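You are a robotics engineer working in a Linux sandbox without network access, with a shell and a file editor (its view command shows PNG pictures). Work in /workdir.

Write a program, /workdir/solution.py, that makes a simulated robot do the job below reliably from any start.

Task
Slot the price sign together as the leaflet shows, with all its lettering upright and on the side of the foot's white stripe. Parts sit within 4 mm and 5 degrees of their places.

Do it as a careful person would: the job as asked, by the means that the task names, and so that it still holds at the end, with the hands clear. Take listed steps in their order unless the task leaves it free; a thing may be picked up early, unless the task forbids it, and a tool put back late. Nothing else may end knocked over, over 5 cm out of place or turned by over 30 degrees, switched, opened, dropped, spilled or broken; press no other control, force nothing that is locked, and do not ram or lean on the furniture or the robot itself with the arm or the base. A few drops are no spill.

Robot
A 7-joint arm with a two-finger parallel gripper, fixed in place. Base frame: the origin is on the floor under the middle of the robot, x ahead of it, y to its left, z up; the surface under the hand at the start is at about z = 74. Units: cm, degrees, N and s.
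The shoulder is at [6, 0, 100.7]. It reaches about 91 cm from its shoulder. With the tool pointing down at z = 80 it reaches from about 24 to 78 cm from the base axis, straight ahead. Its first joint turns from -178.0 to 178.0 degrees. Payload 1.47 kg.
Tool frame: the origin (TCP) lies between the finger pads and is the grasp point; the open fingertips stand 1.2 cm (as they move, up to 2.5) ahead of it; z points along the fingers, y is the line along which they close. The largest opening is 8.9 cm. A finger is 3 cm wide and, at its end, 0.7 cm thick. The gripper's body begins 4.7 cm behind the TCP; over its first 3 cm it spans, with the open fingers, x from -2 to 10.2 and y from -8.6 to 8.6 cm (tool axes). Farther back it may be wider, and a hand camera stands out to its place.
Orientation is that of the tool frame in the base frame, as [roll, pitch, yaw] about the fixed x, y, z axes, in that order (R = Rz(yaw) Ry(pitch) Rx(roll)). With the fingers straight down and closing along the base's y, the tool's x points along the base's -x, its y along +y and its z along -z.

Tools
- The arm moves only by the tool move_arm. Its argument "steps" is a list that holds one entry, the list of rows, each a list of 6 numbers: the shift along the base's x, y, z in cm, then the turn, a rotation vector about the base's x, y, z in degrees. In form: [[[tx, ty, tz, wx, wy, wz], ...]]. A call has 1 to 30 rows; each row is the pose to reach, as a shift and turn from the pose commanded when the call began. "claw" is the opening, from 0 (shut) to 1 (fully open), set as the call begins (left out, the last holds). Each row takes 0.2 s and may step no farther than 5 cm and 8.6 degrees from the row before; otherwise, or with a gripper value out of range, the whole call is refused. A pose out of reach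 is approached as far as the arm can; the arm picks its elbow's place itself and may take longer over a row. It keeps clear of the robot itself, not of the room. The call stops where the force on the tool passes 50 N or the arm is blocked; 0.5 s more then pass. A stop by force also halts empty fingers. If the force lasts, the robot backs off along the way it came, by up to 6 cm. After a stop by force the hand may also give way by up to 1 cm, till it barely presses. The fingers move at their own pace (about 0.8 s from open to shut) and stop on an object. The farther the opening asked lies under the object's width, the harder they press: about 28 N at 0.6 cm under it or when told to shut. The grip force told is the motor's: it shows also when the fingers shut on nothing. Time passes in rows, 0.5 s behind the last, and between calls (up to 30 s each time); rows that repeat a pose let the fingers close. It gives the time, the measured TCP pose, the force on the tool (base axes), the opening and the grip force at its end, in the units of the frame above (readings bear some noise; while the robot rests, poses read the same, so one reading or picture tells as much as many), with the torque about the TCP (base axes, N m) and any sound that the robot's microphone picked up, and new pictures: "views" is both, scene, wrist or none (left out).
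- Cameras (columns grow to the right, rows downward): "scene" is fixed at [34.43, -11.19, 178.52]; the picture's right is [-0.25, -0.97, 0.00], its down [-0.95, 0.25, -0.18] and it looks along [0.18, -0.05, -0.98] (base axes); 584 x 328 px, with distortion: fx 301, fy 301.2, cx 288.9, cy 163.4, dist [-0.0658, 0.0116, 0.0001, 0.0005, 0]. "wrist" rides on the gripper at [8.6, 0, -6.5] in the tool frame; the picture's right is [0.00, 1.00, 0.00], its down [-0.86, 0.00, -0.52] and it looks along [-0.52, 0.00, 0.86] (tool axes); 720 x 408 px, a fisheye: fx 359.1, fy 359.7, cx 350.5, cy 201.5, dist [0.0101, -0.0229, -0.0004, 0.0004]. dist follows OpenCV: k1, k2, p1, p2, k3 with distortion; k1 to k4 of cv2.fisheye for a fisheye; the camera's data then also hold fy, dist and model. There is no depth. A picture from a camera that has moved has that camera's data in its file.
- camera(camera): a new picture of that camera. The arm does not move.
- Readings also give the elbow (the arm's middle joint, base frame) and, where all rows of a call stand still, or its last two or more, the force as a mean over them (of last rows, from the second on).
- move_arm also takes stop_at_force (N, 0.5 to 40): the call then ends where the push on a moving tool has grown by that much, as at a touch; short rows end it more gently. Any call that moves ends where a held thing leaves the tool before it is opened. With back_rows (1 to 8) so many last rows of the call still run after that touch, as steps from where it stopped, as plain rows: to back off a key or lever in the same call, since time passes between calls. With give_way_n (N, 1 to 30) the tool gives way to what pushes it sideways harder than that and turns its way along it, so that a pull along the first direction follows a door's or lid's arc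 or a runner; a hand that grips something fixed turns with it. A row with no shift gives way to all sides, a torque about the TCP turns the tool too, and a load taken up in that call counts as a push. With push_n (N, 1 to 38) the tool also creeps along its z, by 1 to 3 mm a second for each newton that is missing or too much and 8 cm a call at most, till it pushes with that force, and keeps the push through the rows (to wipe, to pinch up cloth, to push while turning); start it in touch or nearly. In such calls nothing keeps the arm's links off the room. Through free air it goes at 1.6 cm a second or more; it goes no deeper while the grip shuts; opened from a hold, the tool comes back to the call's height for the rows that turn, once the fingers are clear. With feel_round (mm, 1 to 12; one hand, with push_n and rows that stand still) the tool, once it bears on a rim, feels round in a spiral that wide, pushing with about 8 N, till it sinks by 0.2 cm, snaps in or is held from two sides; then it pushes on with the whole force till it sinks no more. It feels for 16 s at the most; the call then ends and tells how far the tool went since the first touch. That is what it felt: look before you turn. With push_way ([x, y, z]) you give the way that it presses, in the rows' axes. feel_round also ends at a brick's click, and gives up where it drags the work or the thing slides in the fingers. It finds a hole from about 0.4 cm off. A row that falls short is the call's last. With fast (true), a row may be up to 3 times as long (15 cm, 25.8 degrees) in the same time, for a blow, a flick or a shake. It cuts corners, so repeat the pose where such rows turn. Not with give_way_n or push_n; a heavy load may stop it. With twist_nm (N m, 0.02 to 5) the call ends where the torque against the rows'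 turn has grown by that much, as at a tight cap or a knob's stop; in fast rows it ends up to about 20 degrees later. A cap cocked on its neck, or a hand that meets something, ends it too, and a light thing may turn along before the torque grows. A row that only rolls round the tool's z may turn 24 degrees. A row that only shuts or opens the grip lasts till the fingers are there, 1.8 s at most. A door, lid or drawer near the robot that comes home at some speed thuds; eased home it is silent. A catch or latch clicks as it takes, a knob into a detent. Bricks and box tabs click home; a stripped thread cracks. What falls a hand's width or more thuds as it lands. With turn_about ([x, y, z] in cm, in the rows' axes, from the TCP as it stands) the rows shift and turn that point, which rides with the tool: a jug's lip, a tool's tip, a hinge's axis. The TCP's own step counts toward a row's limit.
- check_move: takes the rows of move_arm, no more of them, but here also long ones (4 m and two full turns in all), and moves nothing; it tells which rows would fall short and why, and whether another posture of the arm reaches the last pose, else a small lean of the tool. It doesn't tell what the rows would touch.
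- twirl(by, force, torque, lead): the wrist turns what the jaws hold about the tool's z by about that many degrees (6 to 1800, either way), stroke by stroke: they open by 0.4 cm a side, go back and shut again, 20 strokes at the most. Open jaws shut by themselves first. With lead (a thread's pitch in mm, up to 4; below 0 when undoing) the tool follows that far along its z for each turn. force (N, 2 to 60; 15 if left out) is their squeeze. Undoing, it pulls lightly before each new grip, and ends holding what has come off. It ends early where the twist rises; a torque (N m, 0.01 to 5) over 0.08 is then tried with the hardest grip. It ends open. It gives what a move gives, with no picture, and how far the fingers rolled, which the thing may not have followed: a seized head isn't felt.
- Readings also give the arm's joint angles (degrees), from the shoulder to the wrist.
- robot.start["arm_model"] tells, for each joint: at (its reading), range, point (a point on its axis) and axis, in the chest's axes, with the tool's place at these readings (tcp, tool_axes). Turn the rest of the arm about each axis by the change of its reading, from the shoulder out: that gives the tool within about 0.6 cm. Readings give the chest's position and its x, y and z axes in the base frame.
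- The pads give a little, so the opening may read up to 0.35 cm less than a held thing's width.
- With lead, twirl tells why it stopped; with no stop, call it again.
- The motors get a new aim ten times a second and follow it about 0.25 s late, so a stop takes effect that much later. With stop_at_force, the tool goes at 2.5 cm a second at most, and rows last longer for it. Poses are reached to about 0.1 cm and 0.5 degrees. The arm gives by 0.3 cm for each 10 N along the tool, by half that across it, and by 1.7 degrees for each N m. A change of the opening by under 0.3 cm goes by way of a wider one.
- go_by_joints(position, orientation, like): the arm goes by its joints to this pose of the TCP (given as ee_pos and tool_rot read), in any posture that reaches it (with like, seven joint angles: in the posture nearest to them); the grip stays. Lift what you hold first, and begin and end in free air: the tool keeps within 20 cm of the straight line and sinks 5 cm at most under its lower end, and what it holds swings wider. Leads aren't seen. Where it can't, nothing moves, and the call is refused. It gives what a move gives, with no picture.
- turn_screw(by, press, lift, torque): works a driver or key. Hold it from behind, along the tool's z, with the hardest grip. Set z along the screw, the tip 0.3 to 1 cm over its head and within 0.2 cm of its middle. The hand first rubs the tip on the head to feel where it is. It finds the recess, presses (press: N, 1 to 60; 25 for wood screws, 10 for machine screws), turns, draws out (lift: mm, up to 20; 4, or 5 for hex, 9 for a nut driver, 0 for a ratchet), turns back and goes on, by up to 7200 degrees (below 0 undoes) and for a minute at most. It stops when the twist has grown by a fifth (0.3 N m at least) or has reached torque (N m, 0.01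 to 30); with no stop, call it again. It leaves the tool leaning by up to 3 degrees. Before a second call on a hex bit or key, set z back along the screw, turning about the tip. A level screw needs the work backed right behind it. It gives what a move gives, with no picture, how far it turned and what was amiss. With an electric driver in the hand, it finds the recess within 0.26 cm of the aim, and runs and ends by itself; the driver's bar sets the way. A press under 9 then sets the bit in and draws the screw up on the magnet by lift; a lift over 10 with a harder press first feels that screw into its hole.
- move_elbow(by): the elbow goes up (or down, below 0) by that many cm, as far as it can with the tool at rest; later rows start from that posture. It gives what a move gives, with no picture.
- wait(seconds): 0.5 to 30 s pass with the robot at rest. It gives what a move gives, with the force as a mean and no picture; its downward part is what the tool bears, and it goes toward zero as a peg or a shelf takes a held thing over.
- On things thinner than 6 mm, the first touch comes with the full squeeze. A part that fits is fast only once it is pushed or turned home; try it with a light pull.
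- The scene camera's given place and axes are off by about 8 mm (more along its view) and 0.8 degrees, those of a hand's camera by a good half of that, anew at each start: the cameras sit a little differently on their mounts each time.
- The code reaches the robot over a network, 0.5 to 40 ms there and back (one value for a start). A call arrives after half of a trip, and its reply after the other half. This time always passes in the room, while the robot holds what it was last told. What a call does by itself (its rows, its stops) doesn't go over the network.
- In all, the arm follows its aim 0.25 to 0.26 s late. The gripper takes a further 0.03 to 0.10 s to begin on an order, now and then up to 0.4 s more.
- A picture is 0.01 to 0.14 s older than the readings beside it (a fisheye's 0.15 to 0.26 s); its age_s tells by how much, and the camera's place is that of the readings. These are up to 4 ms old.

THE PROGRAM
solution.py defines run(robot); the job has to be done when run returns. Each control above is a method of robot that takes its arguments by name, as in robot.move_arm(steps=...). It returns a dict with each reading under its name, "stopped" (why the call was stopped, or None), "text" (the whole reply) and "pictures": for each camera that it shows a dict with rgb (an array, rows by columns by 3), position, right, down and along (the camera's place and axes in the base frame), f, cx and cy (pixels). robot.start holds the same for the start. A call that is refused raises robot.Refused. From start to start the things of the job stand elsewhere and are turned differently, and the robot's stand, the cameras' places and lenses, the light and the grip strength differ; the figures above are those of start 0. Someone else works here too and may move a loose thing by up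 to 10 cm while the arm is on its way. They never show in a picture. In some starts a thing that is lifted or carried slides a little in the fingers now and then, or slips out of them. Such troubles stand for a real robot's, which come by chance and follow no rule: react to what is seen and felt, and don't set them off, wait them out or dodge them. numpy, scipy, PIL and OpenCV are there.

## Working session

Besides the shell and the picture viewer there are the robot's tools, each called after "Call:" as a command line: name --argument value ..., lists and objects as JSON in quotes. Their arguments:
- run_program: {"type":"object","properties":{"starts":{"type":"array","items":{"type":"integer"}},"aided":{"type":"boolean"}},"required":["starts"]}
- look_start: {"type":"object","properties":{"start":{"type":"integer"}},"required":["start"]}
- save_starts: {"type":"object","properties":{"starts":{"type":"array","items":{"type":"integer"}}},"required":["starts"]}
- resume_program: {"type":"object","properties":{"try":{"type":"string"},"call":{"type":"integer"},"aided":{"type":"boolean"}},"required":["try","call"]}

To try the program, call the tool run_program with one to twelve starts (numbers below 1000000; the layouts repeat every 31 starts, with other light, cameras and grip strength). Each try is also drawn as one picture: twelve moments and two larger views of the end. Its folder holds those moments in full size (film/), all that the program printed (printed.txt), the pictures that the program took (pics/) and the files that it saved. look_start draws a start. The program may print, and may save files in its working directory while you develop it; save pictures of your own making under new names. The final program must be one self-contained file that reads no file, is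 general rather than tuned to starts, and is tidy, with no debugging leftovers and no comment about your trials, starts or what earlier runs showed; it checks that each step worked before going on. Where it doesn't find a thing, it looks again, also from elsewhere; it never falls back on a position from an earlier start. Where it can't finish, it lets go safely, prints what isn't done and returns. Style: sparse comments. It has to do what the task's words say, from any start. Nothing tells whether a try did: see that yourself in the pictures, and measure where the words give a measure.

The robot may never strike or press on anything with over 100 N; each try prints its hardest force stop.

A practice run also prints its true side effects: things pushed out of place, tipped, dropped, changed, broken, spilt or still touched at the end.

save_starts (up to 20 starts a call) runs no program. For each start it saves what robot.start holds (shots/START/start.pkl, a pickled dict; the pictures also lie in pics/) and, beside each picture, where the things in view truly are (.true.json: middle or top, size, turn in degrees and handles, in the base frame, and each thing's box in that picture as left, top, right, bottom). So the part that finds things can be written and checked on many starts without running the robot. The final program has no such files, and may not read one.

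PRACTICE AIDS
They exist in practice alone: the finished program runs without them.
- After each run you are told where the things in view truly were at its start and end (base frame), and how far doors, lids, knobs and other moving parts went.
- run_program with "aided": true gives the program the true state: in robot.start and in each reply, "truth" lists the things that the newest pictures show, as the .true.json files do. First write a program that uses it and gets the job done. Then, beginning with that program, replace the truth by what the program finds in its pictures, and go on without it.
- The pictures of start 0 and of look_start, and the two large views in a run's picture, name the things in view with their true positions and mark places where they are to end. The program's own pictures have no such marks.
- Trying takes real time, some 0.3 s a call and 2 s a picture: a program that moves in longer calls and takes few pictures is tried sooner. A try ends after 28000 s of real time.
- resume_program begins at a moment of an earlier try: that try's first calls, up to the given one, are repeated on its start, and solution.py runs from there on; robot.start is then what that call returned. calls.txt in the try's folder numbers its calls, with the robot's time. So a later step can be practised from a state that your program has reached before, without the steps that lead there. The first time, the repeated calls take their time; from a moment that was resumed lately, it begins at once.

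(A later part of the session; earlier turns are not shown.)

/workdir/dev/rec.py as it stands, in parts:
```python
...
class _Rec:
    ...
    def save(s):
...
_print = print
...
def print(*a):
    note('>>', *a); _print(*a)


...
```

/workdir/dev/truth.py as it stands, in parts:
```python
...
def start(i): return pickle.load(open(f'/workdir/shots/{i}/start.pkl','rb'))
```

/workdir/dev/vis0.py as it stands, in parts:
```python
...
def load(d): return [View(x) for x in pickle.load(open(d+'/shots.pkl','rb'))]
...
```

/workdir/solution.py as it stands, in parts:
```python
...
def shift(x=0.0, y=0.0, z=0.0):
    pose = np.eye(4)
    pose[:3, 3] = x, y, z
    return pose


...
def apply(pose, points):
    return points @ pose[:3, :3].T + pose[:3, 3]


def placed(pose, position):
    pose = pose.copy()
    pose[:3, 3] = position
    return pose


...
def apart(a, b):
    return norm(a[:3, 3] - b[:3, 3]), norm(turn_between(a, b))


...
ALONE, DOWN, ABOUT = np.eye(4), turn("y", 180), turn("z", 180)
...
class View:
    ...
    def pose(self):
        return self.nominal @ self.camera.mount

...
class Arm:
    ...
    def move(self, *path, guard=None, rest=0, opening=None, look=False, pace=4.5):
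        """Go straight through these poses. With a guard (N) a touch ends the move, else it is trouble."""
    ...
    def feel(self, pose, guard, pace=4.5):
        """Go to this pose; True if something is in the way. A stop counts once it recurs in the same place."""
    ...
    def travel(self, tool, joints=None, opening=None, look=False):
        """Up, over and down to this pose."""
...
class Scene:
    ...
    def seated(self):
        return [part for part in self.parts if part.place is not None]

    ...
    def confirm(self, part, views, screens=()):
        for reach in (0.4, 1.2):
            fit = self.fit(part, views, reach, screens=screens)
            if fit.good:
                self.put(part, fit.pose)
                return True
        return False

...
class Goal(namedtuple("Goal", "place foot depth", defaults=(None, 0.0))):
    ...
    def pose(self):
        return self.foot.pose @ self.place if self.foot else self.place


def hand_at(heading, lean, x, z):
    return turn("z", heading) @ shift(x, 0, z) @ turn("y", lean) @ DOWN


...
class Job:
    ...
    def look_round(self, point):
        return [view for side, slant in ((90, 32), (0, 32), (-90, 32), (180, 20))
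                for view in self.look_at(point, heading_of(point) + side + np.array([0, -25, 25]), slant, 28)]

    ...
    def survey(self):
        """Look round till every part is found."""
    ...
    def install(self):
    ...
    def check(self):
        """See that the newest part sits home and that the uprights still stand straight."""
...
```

```bash
cd /workdir; sed -n '82,330p' runs/024_start30/trace.txt | grep -v "go_b\|^mount\|w 8.8[0-9] PIC" | cut -c1-190
```

```text
trace of upright [ 62.8  -23.6   77.04]
any way upright [ 62.67 -25.02  75.22] [-1.  0. -0.] 0.85 lying 0.85 3
survey [('foot', (array([ 55.69, -18.3 ,  75.44]), 179)), ('blue nam', (array([61.64,  9.44, 76.94]), 92)), ('blue pri', (array([74.59,  4.62, 76.94]), 76)), ('red name', (array([50.64,  9. 
shove upright [ 62.57 -25.91  78.79] [-0.  0. -1.] [-0.38 -3.48 -0.5 ]
   #70 202.8 move [62.39, -26.01, 81.7] [180.0, 0.2, -6.2] [-24, 38, 0, 87, 0, 54, -18] F [0.2, 0.1, -0.6] w 0.0   
   #71 205.0 move [62.54, -26.01, 78.84] [180.0, 0.1, -6.2] [-24, 41, 0, 88, 0, 50, -18] F [-0.3, 2.0, 1.5] w 0.0   
   #72 206.6 move [62.45, -27.35, 78.73] [180.0, 0.0, -6.3] [-25, 42, 0, 86, 0, 51, -19] F [0.3, 0.3, 2.7] w 0.0  stopped in row 5: the force on the tool changed by as much a 
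   #73 207.9 move [62.22, -27.98, 78.45] [-180.0, 0.2, -6.3] [-26, 42, 0, 86, 0, 51, -20] F [0.5, -0.6, 0.5] w 0.0  stopped in row 4: the force on the tool changed by as much a 
   #74 209.0 move [62.17, -29.4, 78.38] [-180.0, 0.1, -6.3] [-27, 44, 0, 84, 0, 51, -21] F [-0.6, 0.5, -0.2] w 0.0   
   #75 209.8 move [62.25, -28.9, 78.48] [180.0, 0.1, -6.2] [-26, 43, 0, 84, 0, 51, -21] F [0.0, 0.2, -0.2] w 0.0   
   #76 210.7 move [62.18, -28.97, 81.43] [-180.0, 0.1, -6.3] [-26, 40, 0, 84, 0, 55, -21] F [-0.1, 0.3, 0.5] w 0.0   
   #77 212.3 move [62.04, -29.07, 98.46] [180.0, -0.1, -6.3] [-26, 33, 0, 68, 0, 78, -21] F [0.4, -0.3, 0.4] w 8.89   
trace of upright [ 62.8  -23.6   77.04]
any way upright [ 62.73 -25.27  75.19] [-1.  0.  0.] 0.80 lying 0.85 3
survey [('foot', (array([ 55.69, -18.31,  75.44]), 179)), ('blue nam', (array([61.62,  9.44, 76.94]), 92)), ('blue pri', (array([74.56,  4.64, 76.94]), 77)), ('red name', (array([50.62,  9.0
plan upright 0.62 [ 0.   -0.71  0.71] [-0.    1.89 -0.7 ] [0. 0. 0.] 4.8000000000000025 [ -34.3    45.    -16.04   96.73   98.34   30.16 -114.38]
   #95 262.7 move [54.57, -48.33, 84.88] [179.9, -45.1, -14.4] [-32, 35, -17, 100, 86, 30, -102] F [0.12, -0.23, 0.04] w 4.78 PIC  
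hover [-0.04  0.05 -0.  ] 0.011884118010801744
   #96 264.7 move [54.61, -48.1, 81.15] [179.9, -45.1, -14.4] [-34, 39, -15, 99, 92, 29, -108] F [0.5, 0.1, 0.7] w 4.78   
   #97 266.9 move [54.73, -47.89, 77.2] [179.9, -45.1, -14.4] [-35, 44, -14, 97, 98, 29, -114] F [-0.2, -0.6, 0.3] w 4.78   
   #98 268.2 move [54.66, -47.88, 77.22] [179.9, -45.1, -14.4] [-35, 44, -14, 97, 98, 29, -115] F [0.32, 0.06, 0.43] w 2.42 PIC  
held upright [-0.02  0.03  0.12] 97 0.98 1.00
   #99 269.4 move [54.64, -48.0, 78.61] [179.9, -45.1, -14.4] [-35, 42, -14, 97, 95, 29, -112] F [0.4, 0.1, -0.8] w 2.42   
   #100 271.7 move [54.49, -47.87, 99.1] [-180.0, -45.1, -14.4] [-27, 21, -24, 100, 63, 35, -79] F [0.6, -0.2, -0.2] w 2.42   
   #103 277.7 move [51.22, -28.34, 89.16] [-179.9, 44.8, -91.0] [-47, 42, 2, 74, 29, 97, 40] F [0.05, 0.04, -1.17] w 2.42 PIC  
held upright [ 0.04 -0.04 -0.05] 110 0.79 1.00
sign [ 0.05 -0.03  0.    0.    0.   -0.09] 369 0.99 0.99
   #104 280.1 move [51.6, -20.27, 87.04] [180.0, 44.9, -91.2] [-42, 32, 3, 93, 32, 85, 40] F [-0.2, 0.9, -0.6] w 2.42   
   #105 281.8 move [51.62, -20.27, 85.66] [-179.9, 44.7, -91.2] [-42, 33, 3, 94, 32, 83, 39] F [0.6, -2.1, -0.8] w 2.42   
lower [-0.02  0.02  1.15] [ 0.6 -2.1 -0.8] False
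   #106 283.6 move [51.67, -20.33, 84.6] [-180.0, 44.9, -91.2] [-42, 35, 3, 94, 32, 83, 39] F [0.4, -0.6, 0.3] w 2.42  stopped in row 6: the force on the tool changed by as much a 
lower [ 0.03 -0.04  0.09] [ 0.4 -0.6  0.3] True
   #107 284.9 move [51.67, -20.21, 84.64] [-180.0, 44.9, -91.2] [-42, 34, 3, 94, 32, 83, 39] F [0.02, -0.15, 0.04] w 4.82   
   #108 286.1 move [51.67, -20.21, 88.65] [180.0, 44.8, -91.3] [-42, 31, 3, 92, 32, 87, 41] F [-0.5, -0.1, -0.2] w 4.82   
   #109 287.4 move [51.75, -20.39, 99.16] [179.9, 44.8, -91.3] [-43, 26, 3, 84, 32, 99, 48] F [0.4, 0.8, -0.1] w 8.82   
foot [ 55.69 -18.31  75.44] 178.8
inspect upright [-0.01  0.    0.17 -0.56 -0.04  1.56] 242 0.86 1.00
inspect upright [-0.   -0.    0.    0.14 -0.01  0.45] 177 0.81 1.00
shove upright [ 52.87 -24.31  77.84] [-0.42  0.04 -0.91] [ 2.69 -0.26  0.  ]
   #114 305.9 move [52.98, -24.34, 80.69] [-180.0, -25.1, 174.2] [12, 56, -55, 82, 31, 85, 140] F [0.7, -0.1, -0.1] w 0.0   
   #115 308.1 move [52.73, -24.32, 77.84] [179.9, -25.0, 174.4] [13, 59, -54, 83, 33, 82, 139] F [0.6, 0.1, 0.4] w 0.0   
   #116 309.8 move [55.62, -24.56, 78.0] [179.9, -25.0, 174.3] [8, 62, -52, 73, 33, 87, 142] F [0.3, 0.5, 0.5] w 0.0   
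   #117 310.6 move [55.11, -24.57, 78.04] [179.9, -25.0, 174.4] [9, 61, -53, 75, 33, 86, 141] F [0.8, 0.3, 0.9] w 0.0   
   #118 311.5 move [55.13, -24.52, 80.88] [180.0, -25.0, 174.4] [9, 59, -54, 74, 32, 88, 142] F [0.2, 0.6, 0.1] w 0.0   
   #119 313.1 move [54.27, -24.12, 98.96] [180.0, -24.9, 174.5] [6, 48, -57, 58, 24, 110, 143] F [-0.5, 0.1, -0.3] w 8.9   
   #121 317.2 move [55.96, 14.01, 107.96] [-179.9, -30.7, 0.0] [18, -13, 0, 123, -14, 41, 26] F [0.04, 0.01, -0.06] w 8.9 PIC  
   #123 320.8 move [53.95, -34.01, 108.02] [-179.9, -30.8, -0.3] [-29, 3, -12, 103, 26, 52, -54] F [0.09, -0.23, -0.05] w 8.9 PIC  
   #125 325.0 move [54.96, -27.41, 99.5] [179.8, -0.1, -90.0] [-23, 17, -6, 90, 1, 72, 59] F [-0.11, 0.16, -0.38] w 8.9 PIC  
   #127 329.4 move [47.05, 1.98, 99.46] [179.7, 0.0, 69.9] [3, -12, 0, 125, 0, 66, -66] F [0.15, 0.06, 0.17] w 8.9 PIC  
trace of upright [ 65.41 -25.54  75.24]
   #129 338.2 move [58.65, -31.95, 97.72] [179.7, 0.9, -136.3] [-21, 29, -13, 75, 8, 75, 100] F [-0.28, -0.15, 0.0] w 8.9 PIC  
   #131 342.4 move [56.16, -26.12, 97.75] [180.0, 0.8, -176.4] [11, 24, -47, 92, 18, 71, 136] F [-0.14, 0.05, -0.1] w 8.9 PIC  
   #134 350.2 move [64.82, -16.26, 97.69] [179.8, 1.1, 93.5] [-24, 27, 12, 78, -7, 73, -104] F [0.29, 0.06, -0.26] w 8.9 PIC  
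   #136 353.8 move [69.16, -25.32, 97.36] [179.9, -11.0, 3.6] [-23, 35, 0, 69, 4, 65, -28] F [0.06, 0.02, -0.09] w 8.9 PIC  
any way upright [ 64.93 -25.56  75.23] [-0.08  1.    0.01] 0.71 lying 0.70 10
survey [('foot', (array([ 55.69, -18.3 ,  75.44]), 179)), ('blue nam', (array([61.63,  9.43, 76.94]), 92)), ('blue pri', (array([74.57,  4.61, 76.94]), 77)), ('red name', (array([50.63,  8.9
plan upright 9.34 [-0. -1. -0.] [0.   1.55 4.  ] [0. 0. 0.] 3.7 [  4.35  67.93 -50.99  62.88  50.18  69.64 141.82]
   #139 390.6 move [68.94, -25.86, 83.11] [-179.9, -0.1, 175.0] [3, 61, -50, 61, 44, 74, 144] F [0.48, -0.22, -0.72] w 3.71 PIC  
hover [ 0.51  0.04 -0.  ] 0.6462705016241984
plan upright 9.32 [-0. -1. -0.] [0.   1.55 4.  ] [0. 0. 0.] 3.7 [ -1.59  63.92 -38.25  61.6   37.6   65.7  147.36]
   #140 402.7 move [65.95, -24.5, 98.49] [-179.9, -0.1, 175.0] [6, 49, -56, 58, 39, 89, 145] F [-0.3, 0.3, 0.4] w 3.71   
   #142 405.5 move [69.2, -25.93, 83.13] [-179.9, -0.1, 174.5] [-1, 58, -38, 60, 33, 71, 148] F [0.23, -0.14, -0.77] w 3.71 PIC  
hover [-0.23 -0.01 -0.  ] 0.22147185766312535
   #143 407.5 move [69.22, -25.88, 80.66] [-179.9, 0.0, 174.0] [-1, 59, -37, 62, 34, 68, 148] F [0.4, -0.5, -0.2] w 3.71   
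   #144 409.4 move [69.12, -25.86, 78.47] [180.0, 0.0, 174.1] [-1, 61, -37, 62, 35, 66, 148] F [0.3, -0.3, 0.6] w 3.71  stopped in row 1: the force on the tool changed by as much a 
   #145 410.4 move [69.12, -25.87, 78.47] [180.0, -0.1, 174.0] [-1, 61, -37, 62, 35, 66, 148] F [-0.2, 0.2, -0.5] w 3.71  stopped in row 1: the force on the tool changed by as much a 
   #146 411.3 move [69.13, -25.91, 80.56] [-179.8, 0.0, 174.0] [-1, 59, -37, 62, 34, 68, 148] F [-0.1, -0.4, -0.4] w 3.71   
>> Trouble: the fingers met something on the way to the upright
   #147 413.1 move [66.24, -24.3, 98.27] [179.9, 0.0, 174.1] [0, 44, -41, 59, 27, 85, 151] F [1.2, -0.6, 0.7] w 8.88   
survey [('foot', (array([ 55.68, -18.28,  75.44]), 179)), ('blue nam', (array([61.62,  9.44, 76.94]), 92)), ('blue pri', (array([74.57,  4.63, 76.94]), 76)), ('red name', (array([50.62,  8.9
plan upright 10.18 [ 0.   -0.97  0.26] [-0.    1.86  5.  ] [0. 0. 0.] 3.700000000000002 [  5.28  56.25 -39.46  81.86  52.69  45.09 -47.  ]
   #157 464.7 move [69.91, -25.64, 83.27] [179.9, -14.9, -5.3] [5, 49, -40, 82, 45, 49, -42] F [0.17, 0.12, -0.53] w 3.72 PIC  
hover [-0.08 -0.03 -0.  ] 1.1158387206580904
   #158 466.8 move [69.84, -26.03, 80.98] [179.9, -15.0, -6.3] [5, 51, -39, 82, 46, 46, -42] F [-0.2, 0.5, -0.5] w 3.72   
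   #159 468.8 move [70.2, -25.88, 78.14] [180.0, -15.0, -6.3] [3, 54, -36, 81, 48, 44, -43] F [1.4, -1.0, -0.1] w 3.72  stopped in row 1: the force on the tool changed by as much a 
   #160 469.8 move [70.17, -25.9, 78.1] [179.9, -15.0, -6.5] [3, 54, -36, 82, 48, 44, -43] F [3.2, -0.4, 0.2] w 3.72  stopped in row 1: the force on the tool changed by as much a 
   #161 470.7 move [70.01, -26.0, 81.15] [179.9, -15.0, -6.3] [4, 50, -38, 82, 45, 46, -42] F [-0.6, -0.2, 0.1] w 3.72   
>> Trouble: the fingers met something on the way to the upright
   #162 472.3 move [69.9, -25.91, 98.73] [179.9, -15.0, -6.4] [5, 40, -45, 70, 36, 66, -34] F [-0.7, -0.4, 0.7] w 8.88   
survey [('foot', (array([ 55.54, -18.29,  75.44]), 179)), ('blue nam', (array([61.64,  9.41, 76.94]), 92)), ('blue pri', (array([74.58,  4.59, 76.94]), 77)), ('red name', (array([50.64,  8.9
plan upright 10.91 [-0. -1. -0.] [0.   1.55 4.  ] [0. 0. 0.] 3.7 [  4.3   68.04 -51.08  62.7   50.28  69.74 142.71]
   #172 525.8 move [68.9, -25.86, 83.3] [-179.9, 0.1, 174.2] [3, 61, -51, 61, 45, 74, 144] F [0.14, -0.15, -0.38] w 3.7 PIC  
hover [ 0.03 -0.05 -0.  ] 0.11008687020397671
   #173 527.9 move [69.07, -25.9, 80.68] [-179.9, 0.1, 174.2] [3, 63, -49, 61, 46, 72, 144] F [0.3, -0.6, 0.0] w 3.7   
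   #174 529.8 move [68.97, -25.93, 78.46] [-180.0, 0.1, 174.2] [3, 65, -48, 62, 46, 69, 143] F [-0.4, -1.3, 0.6] w 3.7  stopped in row 1: the force on the tool changed by as much a 
   #175 530.8 move [68.96, -25.94, 78.45] [-180.0, 0.1, 174.2] [3, 65, -48, 62, 46, 69, 143] F [-0.5, 0.4, 0.4] w 3.7  stopped in row 1: the force on the tool changed by as much a 
   #176 531.7 move [68.91, -26.1, 80.62] [-179.9, 0.1, 174.2] [3, 63, -49, 62, 45, 71, 144] F [-0.1, 0.1, 0.0] w 3.7   
>> Trouble: the fingers met something on the way to the upright
   #177 533.4 move [66.23, -24.85, 98.31] [-180.0, 0.2, 174.2] [4, 48, -53, 57, 37, 88, 147] F [0.1, 0.4, 0.3] w 8.89   
survey [('foot', (array([ 55.54, -18.26,  75.44]), 179)), ('blue nam', (array([61.63,  9.43, 76.94]), 92)), ('blue pri', (array([74.58,  4.62, 76.94]), 77)), ('red name', (array([50.64,  8.9
plan upright 11.62 [ 0.   -0.97  0.26] [-0.    1.86  5.  ] [0. 0. 0.] 3.700000000000002 [-46.91  53.02  31.18  83.84 -31.24  37.05  -1.2 ]
   #187 585.0 move [70.0, -26.07, 83.62] [179.9, -15.1, -5.0] [-46, 46, 31, 83, -24, 42, -5] F [0.19, -0.07, -0.16] w 3.68 PIC  
hover [-0.15 -0.1  -0.  ] 1.52382779175544
   #188 587.1 move [69.79, -26.22, 81.01] [179.9, -15.1, -6.5] [-46, 48, 30, 84, -27, 39, -2] F [0.9, -0.3, -0.2] w 3.68   
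   #189 589.1 move [69.61, -26.15, 78.44] [-180.0, -15.1, -6.5] [-45, 50, 29, 85, -27, 37, -1] F [0.4, 0.5, 0.7] w 3.68  stopped in row 1: the force on the tool changed by as much a 
   #190 590.1 move [69.61, -26.16, 78.44] [-180.0, -15.1, -6.5] [-45, 50, 29, 85, -27, 37, -1] F [-0.7, -0.5, 1.4] w 3.68  stopped in row 1: the force on the tool changed by as much a 
   #191 591.0 move [69.57, -26.09, 80.96] [179.9, -15.1, -6.5] [-46, 47, 30, 85, -26, 39, -2] F [-0.3, 0.4, 0.3] w 3.68   
>> Trouble: the fingers met something on the way to the upright
   #192 592.7 move [69.52, -26.08, 98.51] [180.0, -14.9, -6.6] [-46, 36, 34, 73, -18, 61, -7] F [0.2, -0.7, 0.2] w 8.88   
survey [('foot', (array([ 55.55, -18.28,  75.44]), 179)), ('blue nam', (array([61.64,  9.42, 76.94]), 92)), ('blue pri', (array([74.6 ,  4.6 , 76.94]), 77)), ('red name', (array([50.64,  8.9
plan upright 10.43 [ 0.   -0.97  0.26] [-0.    2.76  2.5 ] [0. 0. 0.] 3.700000000000002 [-60.65  55.25  47.21  89.93 -49.32  41.25   8.85]
   #203 644.9 move [67.58, -25.6, 84.44] [-179.7, -15.0, -5.7] [-62, 49, 50, 89, -43, 47, 5] F [-0.41, -2.47, 4.3] w 3.67 PIC  
hover [-0.27 -0.1  -0.  ] 1.221549190949731
   #204 647.0 move [67.13, -25.89, 81.97] [-179.5, -14.9, -6.7] [-61, 50, 48, 90, -44, 44, 7] F [-0.1, -1.8, 1.4] w 3.67   
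   #205 648.3 move [67.11, -25.92, 80.86] [-179.6, -15.0, -6.6] [-61, 51, 47, 90, -44, 42, 7] F [-0.2, -1.4, -0.3] w 3.67  stopped in row 1: the force on the tool changed by as much a 
   #206 649.6 move [67.17, -25.96, 79.89] [-179.6, -15.0, -6.6] [-60, 52, 46, 90, -45, 41, 7] F [-1.2, -2.2, 1.1] w 3.67  stopped in row 1: the force on the tool changed by as much a 
   #207 650.8 move [67.14, -25.91, 79.4] [-179.6, -15.0, -6.6] [-60, 52, 46, 90, -45, 41, 7] F [-0.1, -2.2, 1.3] w 3.67  stopped in row 1: the force on the tool changed by as much a 
   #208 652.2 move [67.2, -26.01, 78.42] [-179.3, -15.0, -6.7] [-59, 53, 45, 90, -45, 40, 7] F [-0.2, -1.4, 0.1] w 3.67  stopped in row 1: the force on the tool changed by as much a 
   #209 653.2 move [67.21, -26.02, 78.43] [-179.6, -15.1, -6.6] [-59, 53, 45, 90, -45, 40, 7] F [-0.1, -1.2, 0.0] w 3.67  stopped in row 1: the force on the tool changed by as much a 
   #210 654.7 move [67.13, -25.92, 81.81] [179.9, -15.0, -6.5] [-60, 49, 46, 91, -43, 42, 6] F [0.0, 0.0, 0.5] w 3.67   
>> Trouble: the fingers met something on the way to the upright
   #211 656.4 move [66.94, -25.99, 98.5] [179.9, -15.1, -6.7] [-63, 38, 55, 81, -31, 61, 0] F [-0.3, 0.4, -0.7] w 8.89   
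survey [('foot', (array([ 55.61, -18.09,  75.44]), 179)), ('blue nam', (array([61.63,  9.42, 76.94]), 92)), ('blue pri', (array([74.57,  4.59, 76.94]), 77)), ('red name', (array([50.64,  8.9
plan upright 6.91 [-0. -1. -0.] [0.   1.55 0.7 ] [0. 0. 0.] 3.7 [  9.63  62.62 -51.96  76.07  50.42  65.14 138.24]
   #221 710.0 move [65.58, -25.7, 83.26] [179.9, 0.0, 173.9] [9, 56, -53, 74, 45, 70, 140] F [-0.09, -0.84, 0.92] w 3.7 PIC  
hover [ 0.22 -0.08 -0.  ] 0.24162891724238403
   #222 712.1 move [65.72, -25.63, 80.81] [179.8, -0.1, 173.9] [8, 58, -51, 75, 46, 68, 140] F [0.4, -1.3, -0.9] w 3.69   
   #223 713.5 move [65.69, -25.66, 79.48] [179.7, 0.0, 173.9] [8, 59, -50, 75, 46, 66, 139] F [-0.1, -1.1, -0.1] w 3.69  stopped in row 1: the force on the tool changed by as much a 
   #224 714.9 move [65.76, -25.73, 78.43] [179.6, 0.0, 174.0] [8, 60, -49, 75, 47, 65, 139] F [-0.6, -1.4, 1.2] w 3.69  stopped in row 1: the force on the tool changed by as much a 
   #225 715.9 move [65.73, -25.7, 78.42] [179.4, 0.1, 174.0] [8, 59, -49, 75, 47, 65, 139] F [-0.2, -1.2, 0.3] w 3.69  stopped in row 1: the force on the tool changed by as much a 
   #226 716.6 move [65.83, -25.52, 80.5] [179.9, -0.3, 174.0] [8, 58, -50, 74, 45, 67, 140] F [0.1, 0.2, -0.9] w 3.69   
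>> Trouble: the fingers met something on the way to the upright
   #227 718.3 move [65.76, -25.68, 98.39] [-179.8, -0.2, 173.9] [3, 49, -54, 57, 37, 89, 146] F [0.6, 0.2, -0.7] w 8.85   
survey [('foot', (array([ 55.66, -17.95,  75.44]), 180)), ('blue nam', (array([61.64,  9.44, 76.94]), 92)), ('blue pri', (array([74.59,  4.62, 76.94]), 76)), ('red name', (array([50.64,  8.9
plan upright 6.02 [ 0. -1.  0.] [-0.    1.55 -0.7 ] [0. 0. 0.] 3.700000000000002 [-24.59  45.87   1.3   83.9   -1.22  50.23 -16.61]
   #237 770.0 move [64.41, -25.39, 83.09] [179.9, 0.0, -6.3] [-23, 40, 0, 81, 0, 57, -16] F [0.21, -0.23, -0.15] w 3.67 PIC  
hover [-0.09 -0.17 -0.  ] 0.3573501733270383
   #238 772.0 move [64.32, -25.52, 80.74] [179.8, -0.1, -5.8] [-24, 42, 0, 83, 0, 54, -17] F [0.7, 0.1, 0.4] w 3.67   
   #239 773.9 move [64.24, -25.59, 78.46] [-180.0, -0.1, -5.7] [-24, 44, 0, 83, 0, 52, -17] F [0.3, -0.1, 0.7] w 3.67  stopped in row 1: the force on the tool changed by as much a 
   #240 774.9 move [64.22, -25.58, 78.46] [179.9, -0.1, -5.8] [-24, 44, 0, 83, 0, 52, -17] F [0.3, -0.4, -0.1] w 3.67  stopped in row 1: the force on the tool changed by as much a 
   #241 775.8 move [64.08, -25.64, 80.83] [179.8, -0.1, -5.8] [-24, 41, 0, 83, 0, 54, -17] F [0.2, 0.8, 0.9] w 3.67   
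>> Trouble: the fingers met something on the way to the upright
   #242 777.5 move [64.13, -25.87, 98.42] [179.9, 0.1, -5.8] [-24, 34, 0, 66, 0, 79, -18] F [0.9, -0.1, 0.4] w 8.89   
```

```bash
cd /workdir; ls runs/024_start30 runs/024_start30/film; python3 -c "
from PIL import Image
import glob
print([Image.open(f).size for f in glob.glob('runs/024_start30/film/*')][:3])"
```

```text
runs/024_start30:
calls.txt
film
film.png
log.pkl
pics
printed.txt
solution.py
trace.txt

runs/024_start30/film:
00_0s.png
01_50s.png
02_84s.png
03_107s.png
04_133s.png
05_169s.png
06_225s.png
07_282s.png
08_386s.png
09_488s.png
10_642s.png
11_837s.png
[(640, 400), (640, 400), (640, 400)]
```

View /workdir/runs/024_start30/film.png

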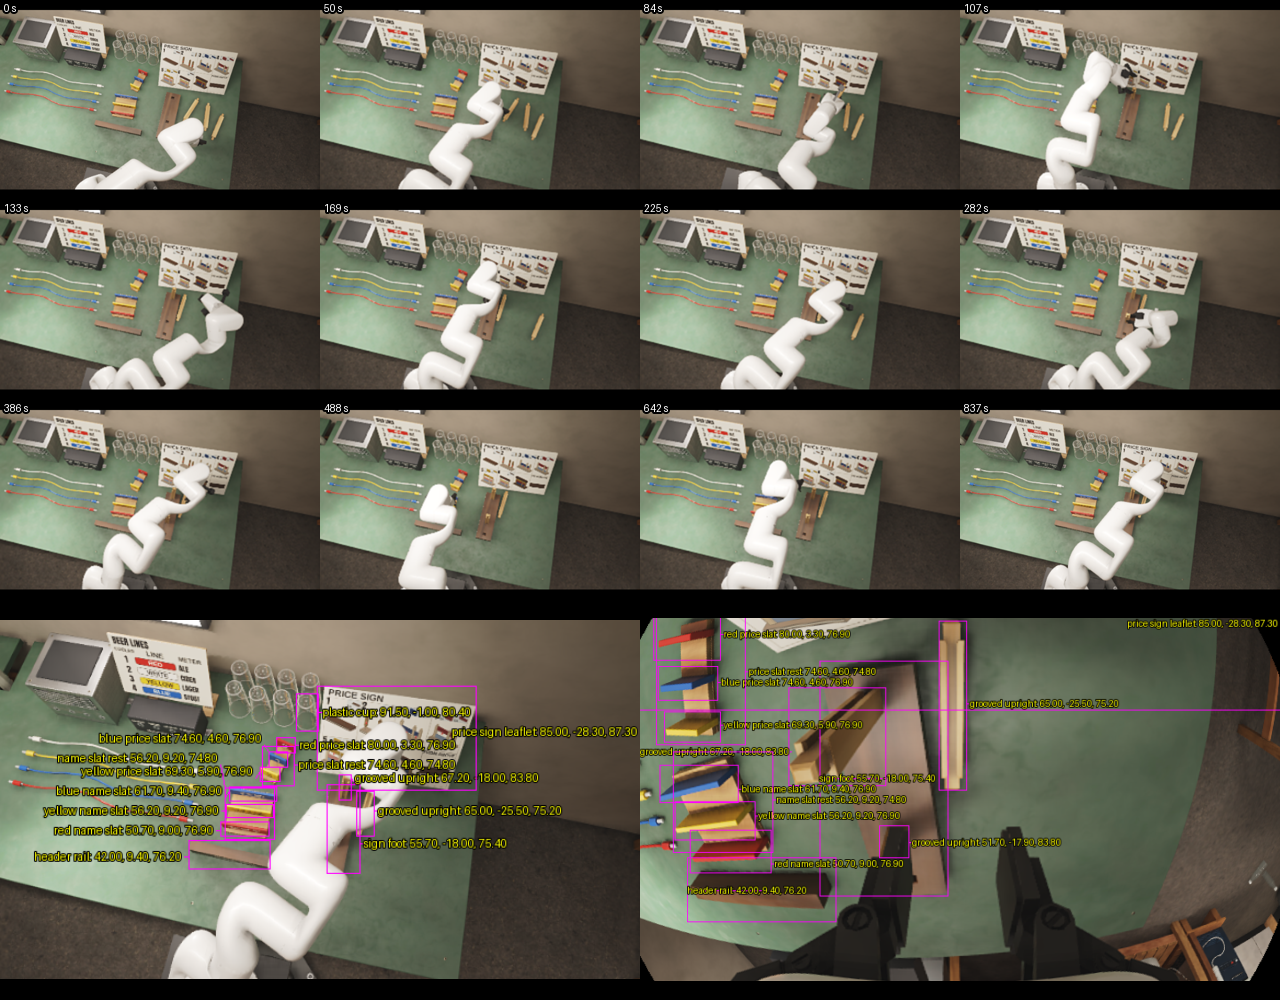

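```bash
cd /workdir; cat > dev/x_probe.py <<'EOF'


DROP = None


def run(robot):
    np.set_printoptions(precision=2, suppress=True, linewidth=200)
    rec = _Rec(robot)
    try:
        job = rec.job = Job(rec); arm, sc = job.arm, job.scene
        job.survey(); job.install(); job.check()
        up = sc.seated[0]; top = up.pose[2, 3] + 8.9
        for heading, dirs in ((0, [(0, 1)]), (90, [(1, 0), (-1, 0)]), (45, [None])):
          for _ in dirs[:1]:
            for opening in ((0, 3.7, 6.9) if heading == 0 else (3.7,)):
                for d in ((9.5, 8.5, 7.8, 7.2, 6.6, 6.0, 5.4) if heading == 0 else (8.5, 7.5, 6.7, 6.0, 5.3, 4.6)):
                    # d: from the tool's axis to the upright's middle
                    tool = sc.foot.pose @ shift(up.place[0, 3], d, 0) @ hand_at(heading + 180 * (heading == 90) * 0, 0, 0, 0)
                    if heading == 90 and tool[:2, 0] @ (up.pose - tool)[:2, 3] > 0: tool = tool @ ABOUT
                    if heading == 45 and tool[:2, 0] @ (up.pose - tool)[:2, 3] > 0: tool = tool @ ABOUT
                    hi, lo = placed(tool, [*tool[:2, 3], 97]), placed(tool, [*tool[:2, 3], 77.0])
                    if apart(arm.tool, hi)[1] > 10: arm.travel(shift(z=2) @ hi, opening=opening)
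                    arm.move(hi, opening=opening, rest=3)
                    hit = arm.feel(lo, 2.0, pace=0.5)
                    _print('probe heading', heading, 'open', opening, 'd', d, 'hit', hit, 'tenon top behind TCP', round(top - arm.tool[2, 3], 2), 'z', round(arm.tool[2, 3], 2), arm.force)
                    arm.move(hi)
    except _Abort:
        print('ABORTED by the dev cap')
    finally:
        rec.save()
EOF
cat src/[a-y]*.py dev/rec.py dev/x_probe.py > solution.py
```

```text
(no output)
```

Call:
run_program --starts '[30]' --aided true

```text
start 30: the program ran to its end; ended at 494 s after 191 calls; force stops 0; side effects: none; picture: runs/025_start30/film.png
truly, at the start (base frame, cm): sign foot middle [55.7, -18.3, 75.4], turned 179.0 degrees; grooved upright middle [62.5, -31.0, 75.1], turned -112.0 degrees; grooved upright middle [60.1, -41.1, 75.1], turned -88.0 degrees; grooved upright middle [55.3, -48.4, 75.1], turned -105.0 degrees; blue name slat middle [61.7, 9.4, 76.9], turned -88.0 degrees; red name slat middle [50.7, 9.0, 76.9], turned -88.0 degrees; yellow name slat middle [56.2, 9.2, 76.9], turned -88.0 degrees; blue price slat middle [74.6, 4.6, 76.9], turned -104.0 degrees; red price slat middle [80.0, 3.3, 76.9], turned -104.0 degrees; yellow price slat middle [69.3, 5.9, 76.9], turned -104.0 degrees; header rail middle [42.0, 9.4, 76.2], turned -90.0 degrees
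truly, at the end (base frame, cm): sign foot middle [55.8, -18.3, 75.4], turned 179.0 degrees; grooved upright middle [67.3, -18.5, 83.8], turned -3.0 degrees; grooved upright middle [60.1, -41.1, 75.1], turned -88.0 degrees; grooved upright middle [55.3, -48.4, 75.1], turned -105.0 degrees; blue name slat middle [61.7, 9.4, 76.9], turned -88.0 degrees; red name slat middle [50.7, 9.0, 76.9], turned -88.0 degrees; yellow name slat middle [56.2, 9.2, 76.9], turned -88.0 degrees; blue price slat middle [74.6, 4.6, 76.9], turned -104.0 degrees; red price slat middle [80.0, 3.3, 76.9], turned -104.0 degrees; yellow price slat middle [69.3, 5.9, 76.9], turned -104.0 degrees; header rail middle [42.0, 9.4, 76.2], turned -90.0 degrees; price sign leaflet middle [85.0, -28.3, 87.3], turned -86.0 degrees; price slat rest middle [74.6, 4.6, 74.8], turned -104.0 degrees; plastic cup middle [91.5, -1.0, 80.4], turned 90.0 degrees; name slat rest middle [56.2, 9.2, 74.8], turned -88.0 degrees; plastic cup middle [91.3, 6.7, 80.4], turned 130.0 degrees
ding 0 open 0 d 5.4 hit True tenon top behind TCP 3.57 z 89.11 [-0.1 -0.8  0.3]
probe heading 0 open 3.7 d 9.5 hit False tenon top behind TCP 15.69 z 76.99 [0.1 0.4 0.5]
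probe heading 0 open 3.7 d 8.5 hit False tenon top behind TCP 15.76 z 76.92 [ 0.3 -0.6  0.2]
probe heading 0 open 3.7 d 7.8 hit False tenon top behind TCP 15.55 z 77.13 [-0.5 -0.9 -0.8]
probe heading 0 open 3.7 d 7.2 hit True tenon top behind TCP 6.17 z 86.51 [-0.6 -0.1  1.1]
probe heading 0 open 3.7 d 6.6 hit True tenon top behind TCP 4.0 z 88.68 [ 0.2 -0.2  1.8]
probe heading 0 open 3.7 d 6.0 hit True tenon top behind TCP 3.62 z 89.06 [0.3 0.8 0.6]
probe heading 0 open 3.7 d 5.4 hit True tenon top behind TCP 3.19 z 89.49 [0.3 0.5 0.9]
probe heading 0 open 6.9 d 9.5 hit False tenon top behind TCP 15.56 z 77.12 [ 0.2  0.8 -0.2]
probe heading 0 open 6.9 d 8.5 hit True tenon top behind TCP 13.07 z 79.61 [-0.2 -0.8  0.1]
probe heading 0 open 6.9 d 7.8 hit True tenon top behind TCP 7.09 z 85.59 [ 0.5 -0.9 -0.3]
probe heading 0 open 6.9 d 7.2 hit True tenon top behind TCP 5.07 z 87.61 [ 0.6 -0.9  0.1]
probe heading 0 open 6.9 d 6.6 hit True tenon top behind TCP 4.18 z 88.5 [-0.2  0.6  0.4]
probe heading 0 open 6.9 d 6.0 hit True tenon top behind TCP 3.5 z 89.18 [-0.3 -1.   0.7]
probe heading 0 open 6.9 d 5.4 hit True tenon top behind TCP 0.77 z 91.91 [ 0.5 -0.7  1.8]
probe heading 90 open 3.7 d 8.5 hit False tenon top behind TCP 15.67 z 77.01 [-0.1  0.3 -0.1]
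probe heading 90 open 3.7 d 7.5 hit False tenon top behind TCP 15.63 z 77.05 [0.2 0.3 0.2]
probe heading 90 open 3.7 d 6.7 hit False tenon top behind TCP 15.73 z 76.95 [ 0.8 -0.4 -0.1]
probe heading 90 open 3.7 d 6.0 hit True tenon top behind TCP 8.15 z 84.53 [-1.   0.1 -0.1]
probe heading 90 open 3.7 d 5.3 hit True tenon top behind TCP 8.17 z 84.51 [ 0.3 -0.5  0.9]
probe heading 90 open 3.7 d 4.6 hit True tenon top behind TCP 8.16 z 84.52 [-0.5  0.   1.5]
probe heading 45 open 3.7 d 8.5 hit False tenon top behind TCP 15.62 z 77.06 [-0.9  0.1 -0.7]
probe heading 45 open 3.7 d 7.5 hit False tenon top behind TCP 15.68 z 77.0 [ 0.2 -0.6 -0.7]
probe heading 45 open 3.7 d 6.7 hit True tenon top behind TCP 13.43 z 79.25 [-0.1  0.3  0. ]
probe heading 45 open 3.7 d 6.0 hit True tenon top behind TCP 13.46 z 79.22 [-0.6  0.2  0. ]
probe heading 45 open 3.7 d 5.3 hit True tenon top behind TCP 13.44 z 79.24 [-0.5 -0.2  1.9]
probe heading 45 open 3.7 d 4.6 hit True tenon top behind TCP 6.58 z 86.1 [-0.6  0.8  0.2]
calls 192 real 433 cpu 57 troubles 0
```

```bash
cd /workdir; head -8 runs/025_start30/printed.txt; python3 - <<'EOF'
import pickle
r=pickle.load(open('shots/30/start.pkl','rb')); import numpy as np
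m=r['arm_model']; A=np.array(m['tool_axes']).T
for p,a in zip(m['point'],m['axis']): print(np.round((np.array(p)-m['tcp'])@A,1), np.round(np.array(a)@A,2))
print(m['at'])
EOF
```

```text
probe heading 0 open 0 d 9.5 hit False tenon top behind TCP 15.68 z 77.0 [0.1 0.1 0.1]
probe heading 0 open 0 d 8.5 hit False tenon top behind TCP 15.69 z 76.99 [ 0.1 -0.2  0.1]
probe heading 0 open 0 d 7.8 hit False tenon top behind TCP 15.64 z 77.04 [ 0.  -0.3  0.5]
probe heading 0 open 0 d 7.2 hit False tenon top behind TCP 15.6 z 77.08 [-0.2  0.1 -1.4]
probe heading 0 open 0 d 6.6 hit False tenon top behind TCP 15.69 z 76.99 [-0.1 -0.3 -0.2]
probe heading 0 open 0 d 6.0 hit False tenon top behind TCP 15.64 z 77.04 [-1.   0.2 -0.3]
probe heading 0 open 0 d 5.4 hit True tenon top behind TCP 3.57 z 89.11 [-0.1 -0.8  0.3]
probe heading 0 open 3.7 d 9.5 hit False tenon top behind TCP 15.69 z 76.99 [0.1 0.4 0.5]
[31.2 27.6  7.5] [-0. -0. -1.]
[31.2 27.6  7.5] [-0.58  0.81 -0.  ]
[ 36.2  31.2 -21.1] [ 0.17  0.12 -0.98]
[ 32.3  27.8 -22.2] [-0.65  0.76 -0.02]
[  5.8   4.9 -24.7] [-0.75 -0.64  0.15]
[  5.8   4.9 -24.7] [-0.65  0.76 -0.  ]
[ -0.   0. -15.] [ 0. -0.  1.]
[-35.71, -12.19, -5.06, 110.84, -1.13, 81.25, 139.52]
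```

```bash
cd /workdir; cat > dev/x_probe2.py <<'EOF'


DROP = None


def run(robot):
    np.set_printoptions(precision=2, suppress=True, linewidth=200)
    rec = _Rec(robot)
    try:
        job = rec.job = Job(rec); arm, sc = job.arm, job.scene
        job.survey()
        job.scene.confirm(sc.foot, job.look_round(sc.foot.pose[:3, 3]))
        top = sc.foot.pose[2, 3] + 1.4
        for heading, opening, gaps in ((0, 3.7, (0.5, 0.7, 0.85, 1.0, 1.15, 1.3, 1.45, 1.6)), (180, 3.7, (0.7, 0.85, 1.0, 1.15, 1.3, 1.45)), (0, 6.9, (0.5, 0.85, 1.15, 1.45)), (90, 3.7, (1.3, 1.5, 1.65, 1.8))):
            for g in gaps:
                tool = sc.foot.pose @ shift(0, 4.5 + g + (opening / 2 if heading != 90 else 0), 0) @ hand_at(heading, 0, 0, 0)
                hi, lo = placed(tool, [*tool[:2, 3], 80.5]), placed(tool, [*tool[:2, 3], 76.7])
                if apart(arm.tool, hi)[1] > 10: arm.travel(shift(z=2) @ hi, opening=opening)
                arm.move(hi, opening=opening, rest=3)
                hit = arm.feel(lo, 2.5, pace=0.2)
                real = apply(inv(sc.foot.pose), arm.tool[:3, 3])[1] - 4.5 - (arm.opening / 2 if heading != 90 else 0)
                _print('h', heading, 'o', opening, 'g', g, round(real, 2), hit, 'ahead', round(arm.tool[2, 3] - top, 2), arm.force)
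                arm.move(hi)
    except _Abort:
        print('ABORTED by the dev cap')
    finally:
        rec.save()
EOF
cat src/[a-y]*.py dev/rec.py dev/x_probe2.py > solution.py
```

```text
(no output)
```

Call:
run_program --starts '[30]' --aided true

```text
start 30: the program ran to its end; ended at 250 s after 121 calls; force stops 0; side effects: none; picture: runs/026_start30/film.png
truly, at the start (base frame, cm): sign foot middle [55.7, -18.3, 75.4], turned 179.0 degrees; grooved upright middle [62.5, -31.0, 75.1], turned -112.0 degrees; grooved upright middle [60.1, -41.1, 75.1], turned -88.0 degrees; grooved upright middle [55.3, -48.4, 75.1], turned -105.0 degrees; blue name slat middle [61.7, 9.4, 76.9], turned -88.0 degrees; red name slat middle [50.7, 9.0, 76.9], turned -88.0 degrees; yellow name slat middle [56.2, 9.2, 76.9], turned -88.0 degrees; blue price slat middle [74.6, 4.6, 76.9], turned -104.0 degrees; red price slat middle [80.0, 3.3, 76.9], turned -104.0 degrees; yellow price slat middle [69.3, 5.9, 76.9], turned -104.0 degrees; header rail middle [42.0, 9.4, 76.2], turned -90.0 degrees
truly, at the end (base frame, cm): sign foot middle [55.7, -18.3, 75.4], turned 179.0 degrees; grooved upright middle [63.3, -31.5, 75.1], turned -112.0 degrees; grooved upright middle [60.1, -41.1, 75.1], turned -88.0 degrees; grooved upright middle [55.3, -48.4, 75.1], turned -105.0 degrees; blue name slat middle [61.7, 9.4, 76.9], turned -88.0 degrees; red name slat middle [50.7, 9.0, 76.9], turned -88.0 degrees; yellow name slat middle [56.2, 9.2, 76.9], turned -88.0 degrees; blue price slat middle [74.6, 4.6, 76.9], turned -104.0 degrees; red price slat middle [80.0, 3.3, 76.9], turned -104.0 degrees; yellow price slat middle [69.3, 5.9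, 76.9], turned -104.0 degrees; header rail middle [42.0, 9.4, 76.2], turned -90.0 degrees; price sign leaflet middle [85.0, -28.3, 87.3], turned -86.0 degrees; name slat rest middle [56.2, 9.2, 74.8], turned -88.0 degrees; price slat rest middle [74.6, 4.6, 74.8], turned -104.0 degrees; plastic cup middle [91.5, -1.0, 80.4], turned 90.0 degrees
h 0 o 3.7 g 0.5 0.39 True ahead 2.43 [-0.1 -0.4  0.9]
h 0 o 3.7 g 0.7 0.72 True ahead 2.36 [-0.4 -0.3 -0.3]
h 0 o 3.7 g 0.85 0.88 True ahead 1.84 [0.2 0.  1.1]
h 0 o 3.7 g 1.0 1.1 True ahead 1.82 [ 0.5 -0.1  0.4]
h 0 o 3.7 g 1.15 1.21 True ahead 1.84 [ 0.2  0.4 -0.1]
h 0 o 3.7 g 1.3 1.31 True ahead 1.85 [-0.2  0.6  0.7]
h 0 o 3.7 g 1.45 1.47 True ahead 1.85 [-0.5  0.6  0.3]
h 0 o 3.7 g 1.6 1.64 True ahead 1.83 [ 0.6 -0.3  0.2]
h 180 o 3.7 g 0.7 0.74 True ahead 1.84 [-0.2 -0.5  0.5]
h 180 o 3.7 g 0.85 0.96 True ahead 1.86 [-0.1 -0.8  1.6]
h 180 o 3.7 g 1.0 1.1 True ahead 1.83 [0.3 0.  0. ]
h 180 o 3.7 g 1.15 1.21 True ahead 1.84 [-0.4  0.8 -0.2]
h 180 o 3.7 g 1.3 1.38 True ahead 1.82 [ 0.6 -0.8 -0.5]
h 180 o 3.7 g 1.45 1.47 True ahead 1.82 [-0.1  1.   1.4]
h 0 o 6.9 g 0.5 0.53 True ahead 1.92 [-0.7  0.1 -0.2]
h 0 o 6.9 g 0.85 0.85 True ahead 1.12 [-1.2 -0.5  1.1]
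h 0 o 6.9 g 1.15 1.26 True ahead 1.14 [0.6 0.6 0.1]
h 0 o 6.9 g 1.45 1.57 False ahead -0.09 [-0.5  0.2  0.3]
h 90 o 3.7 g 1.3 1.25 True ahead 2.43 [ 0.2 -0.3  1.1]
h 90 o 3.7 g 1.5 1.5 False ahead -0.17 [0.1 0.5 0.1]
h 90 o 3.7 g 1.65 1.64 False ahead -0.09 [0.1 0.  0.3]
h 90 o 3.7 g 1.8 1.82 False ahead -0.13 [ 0.4  0.9 -0.8]
calls 122 real 234 cpu 48 troubles 0
```

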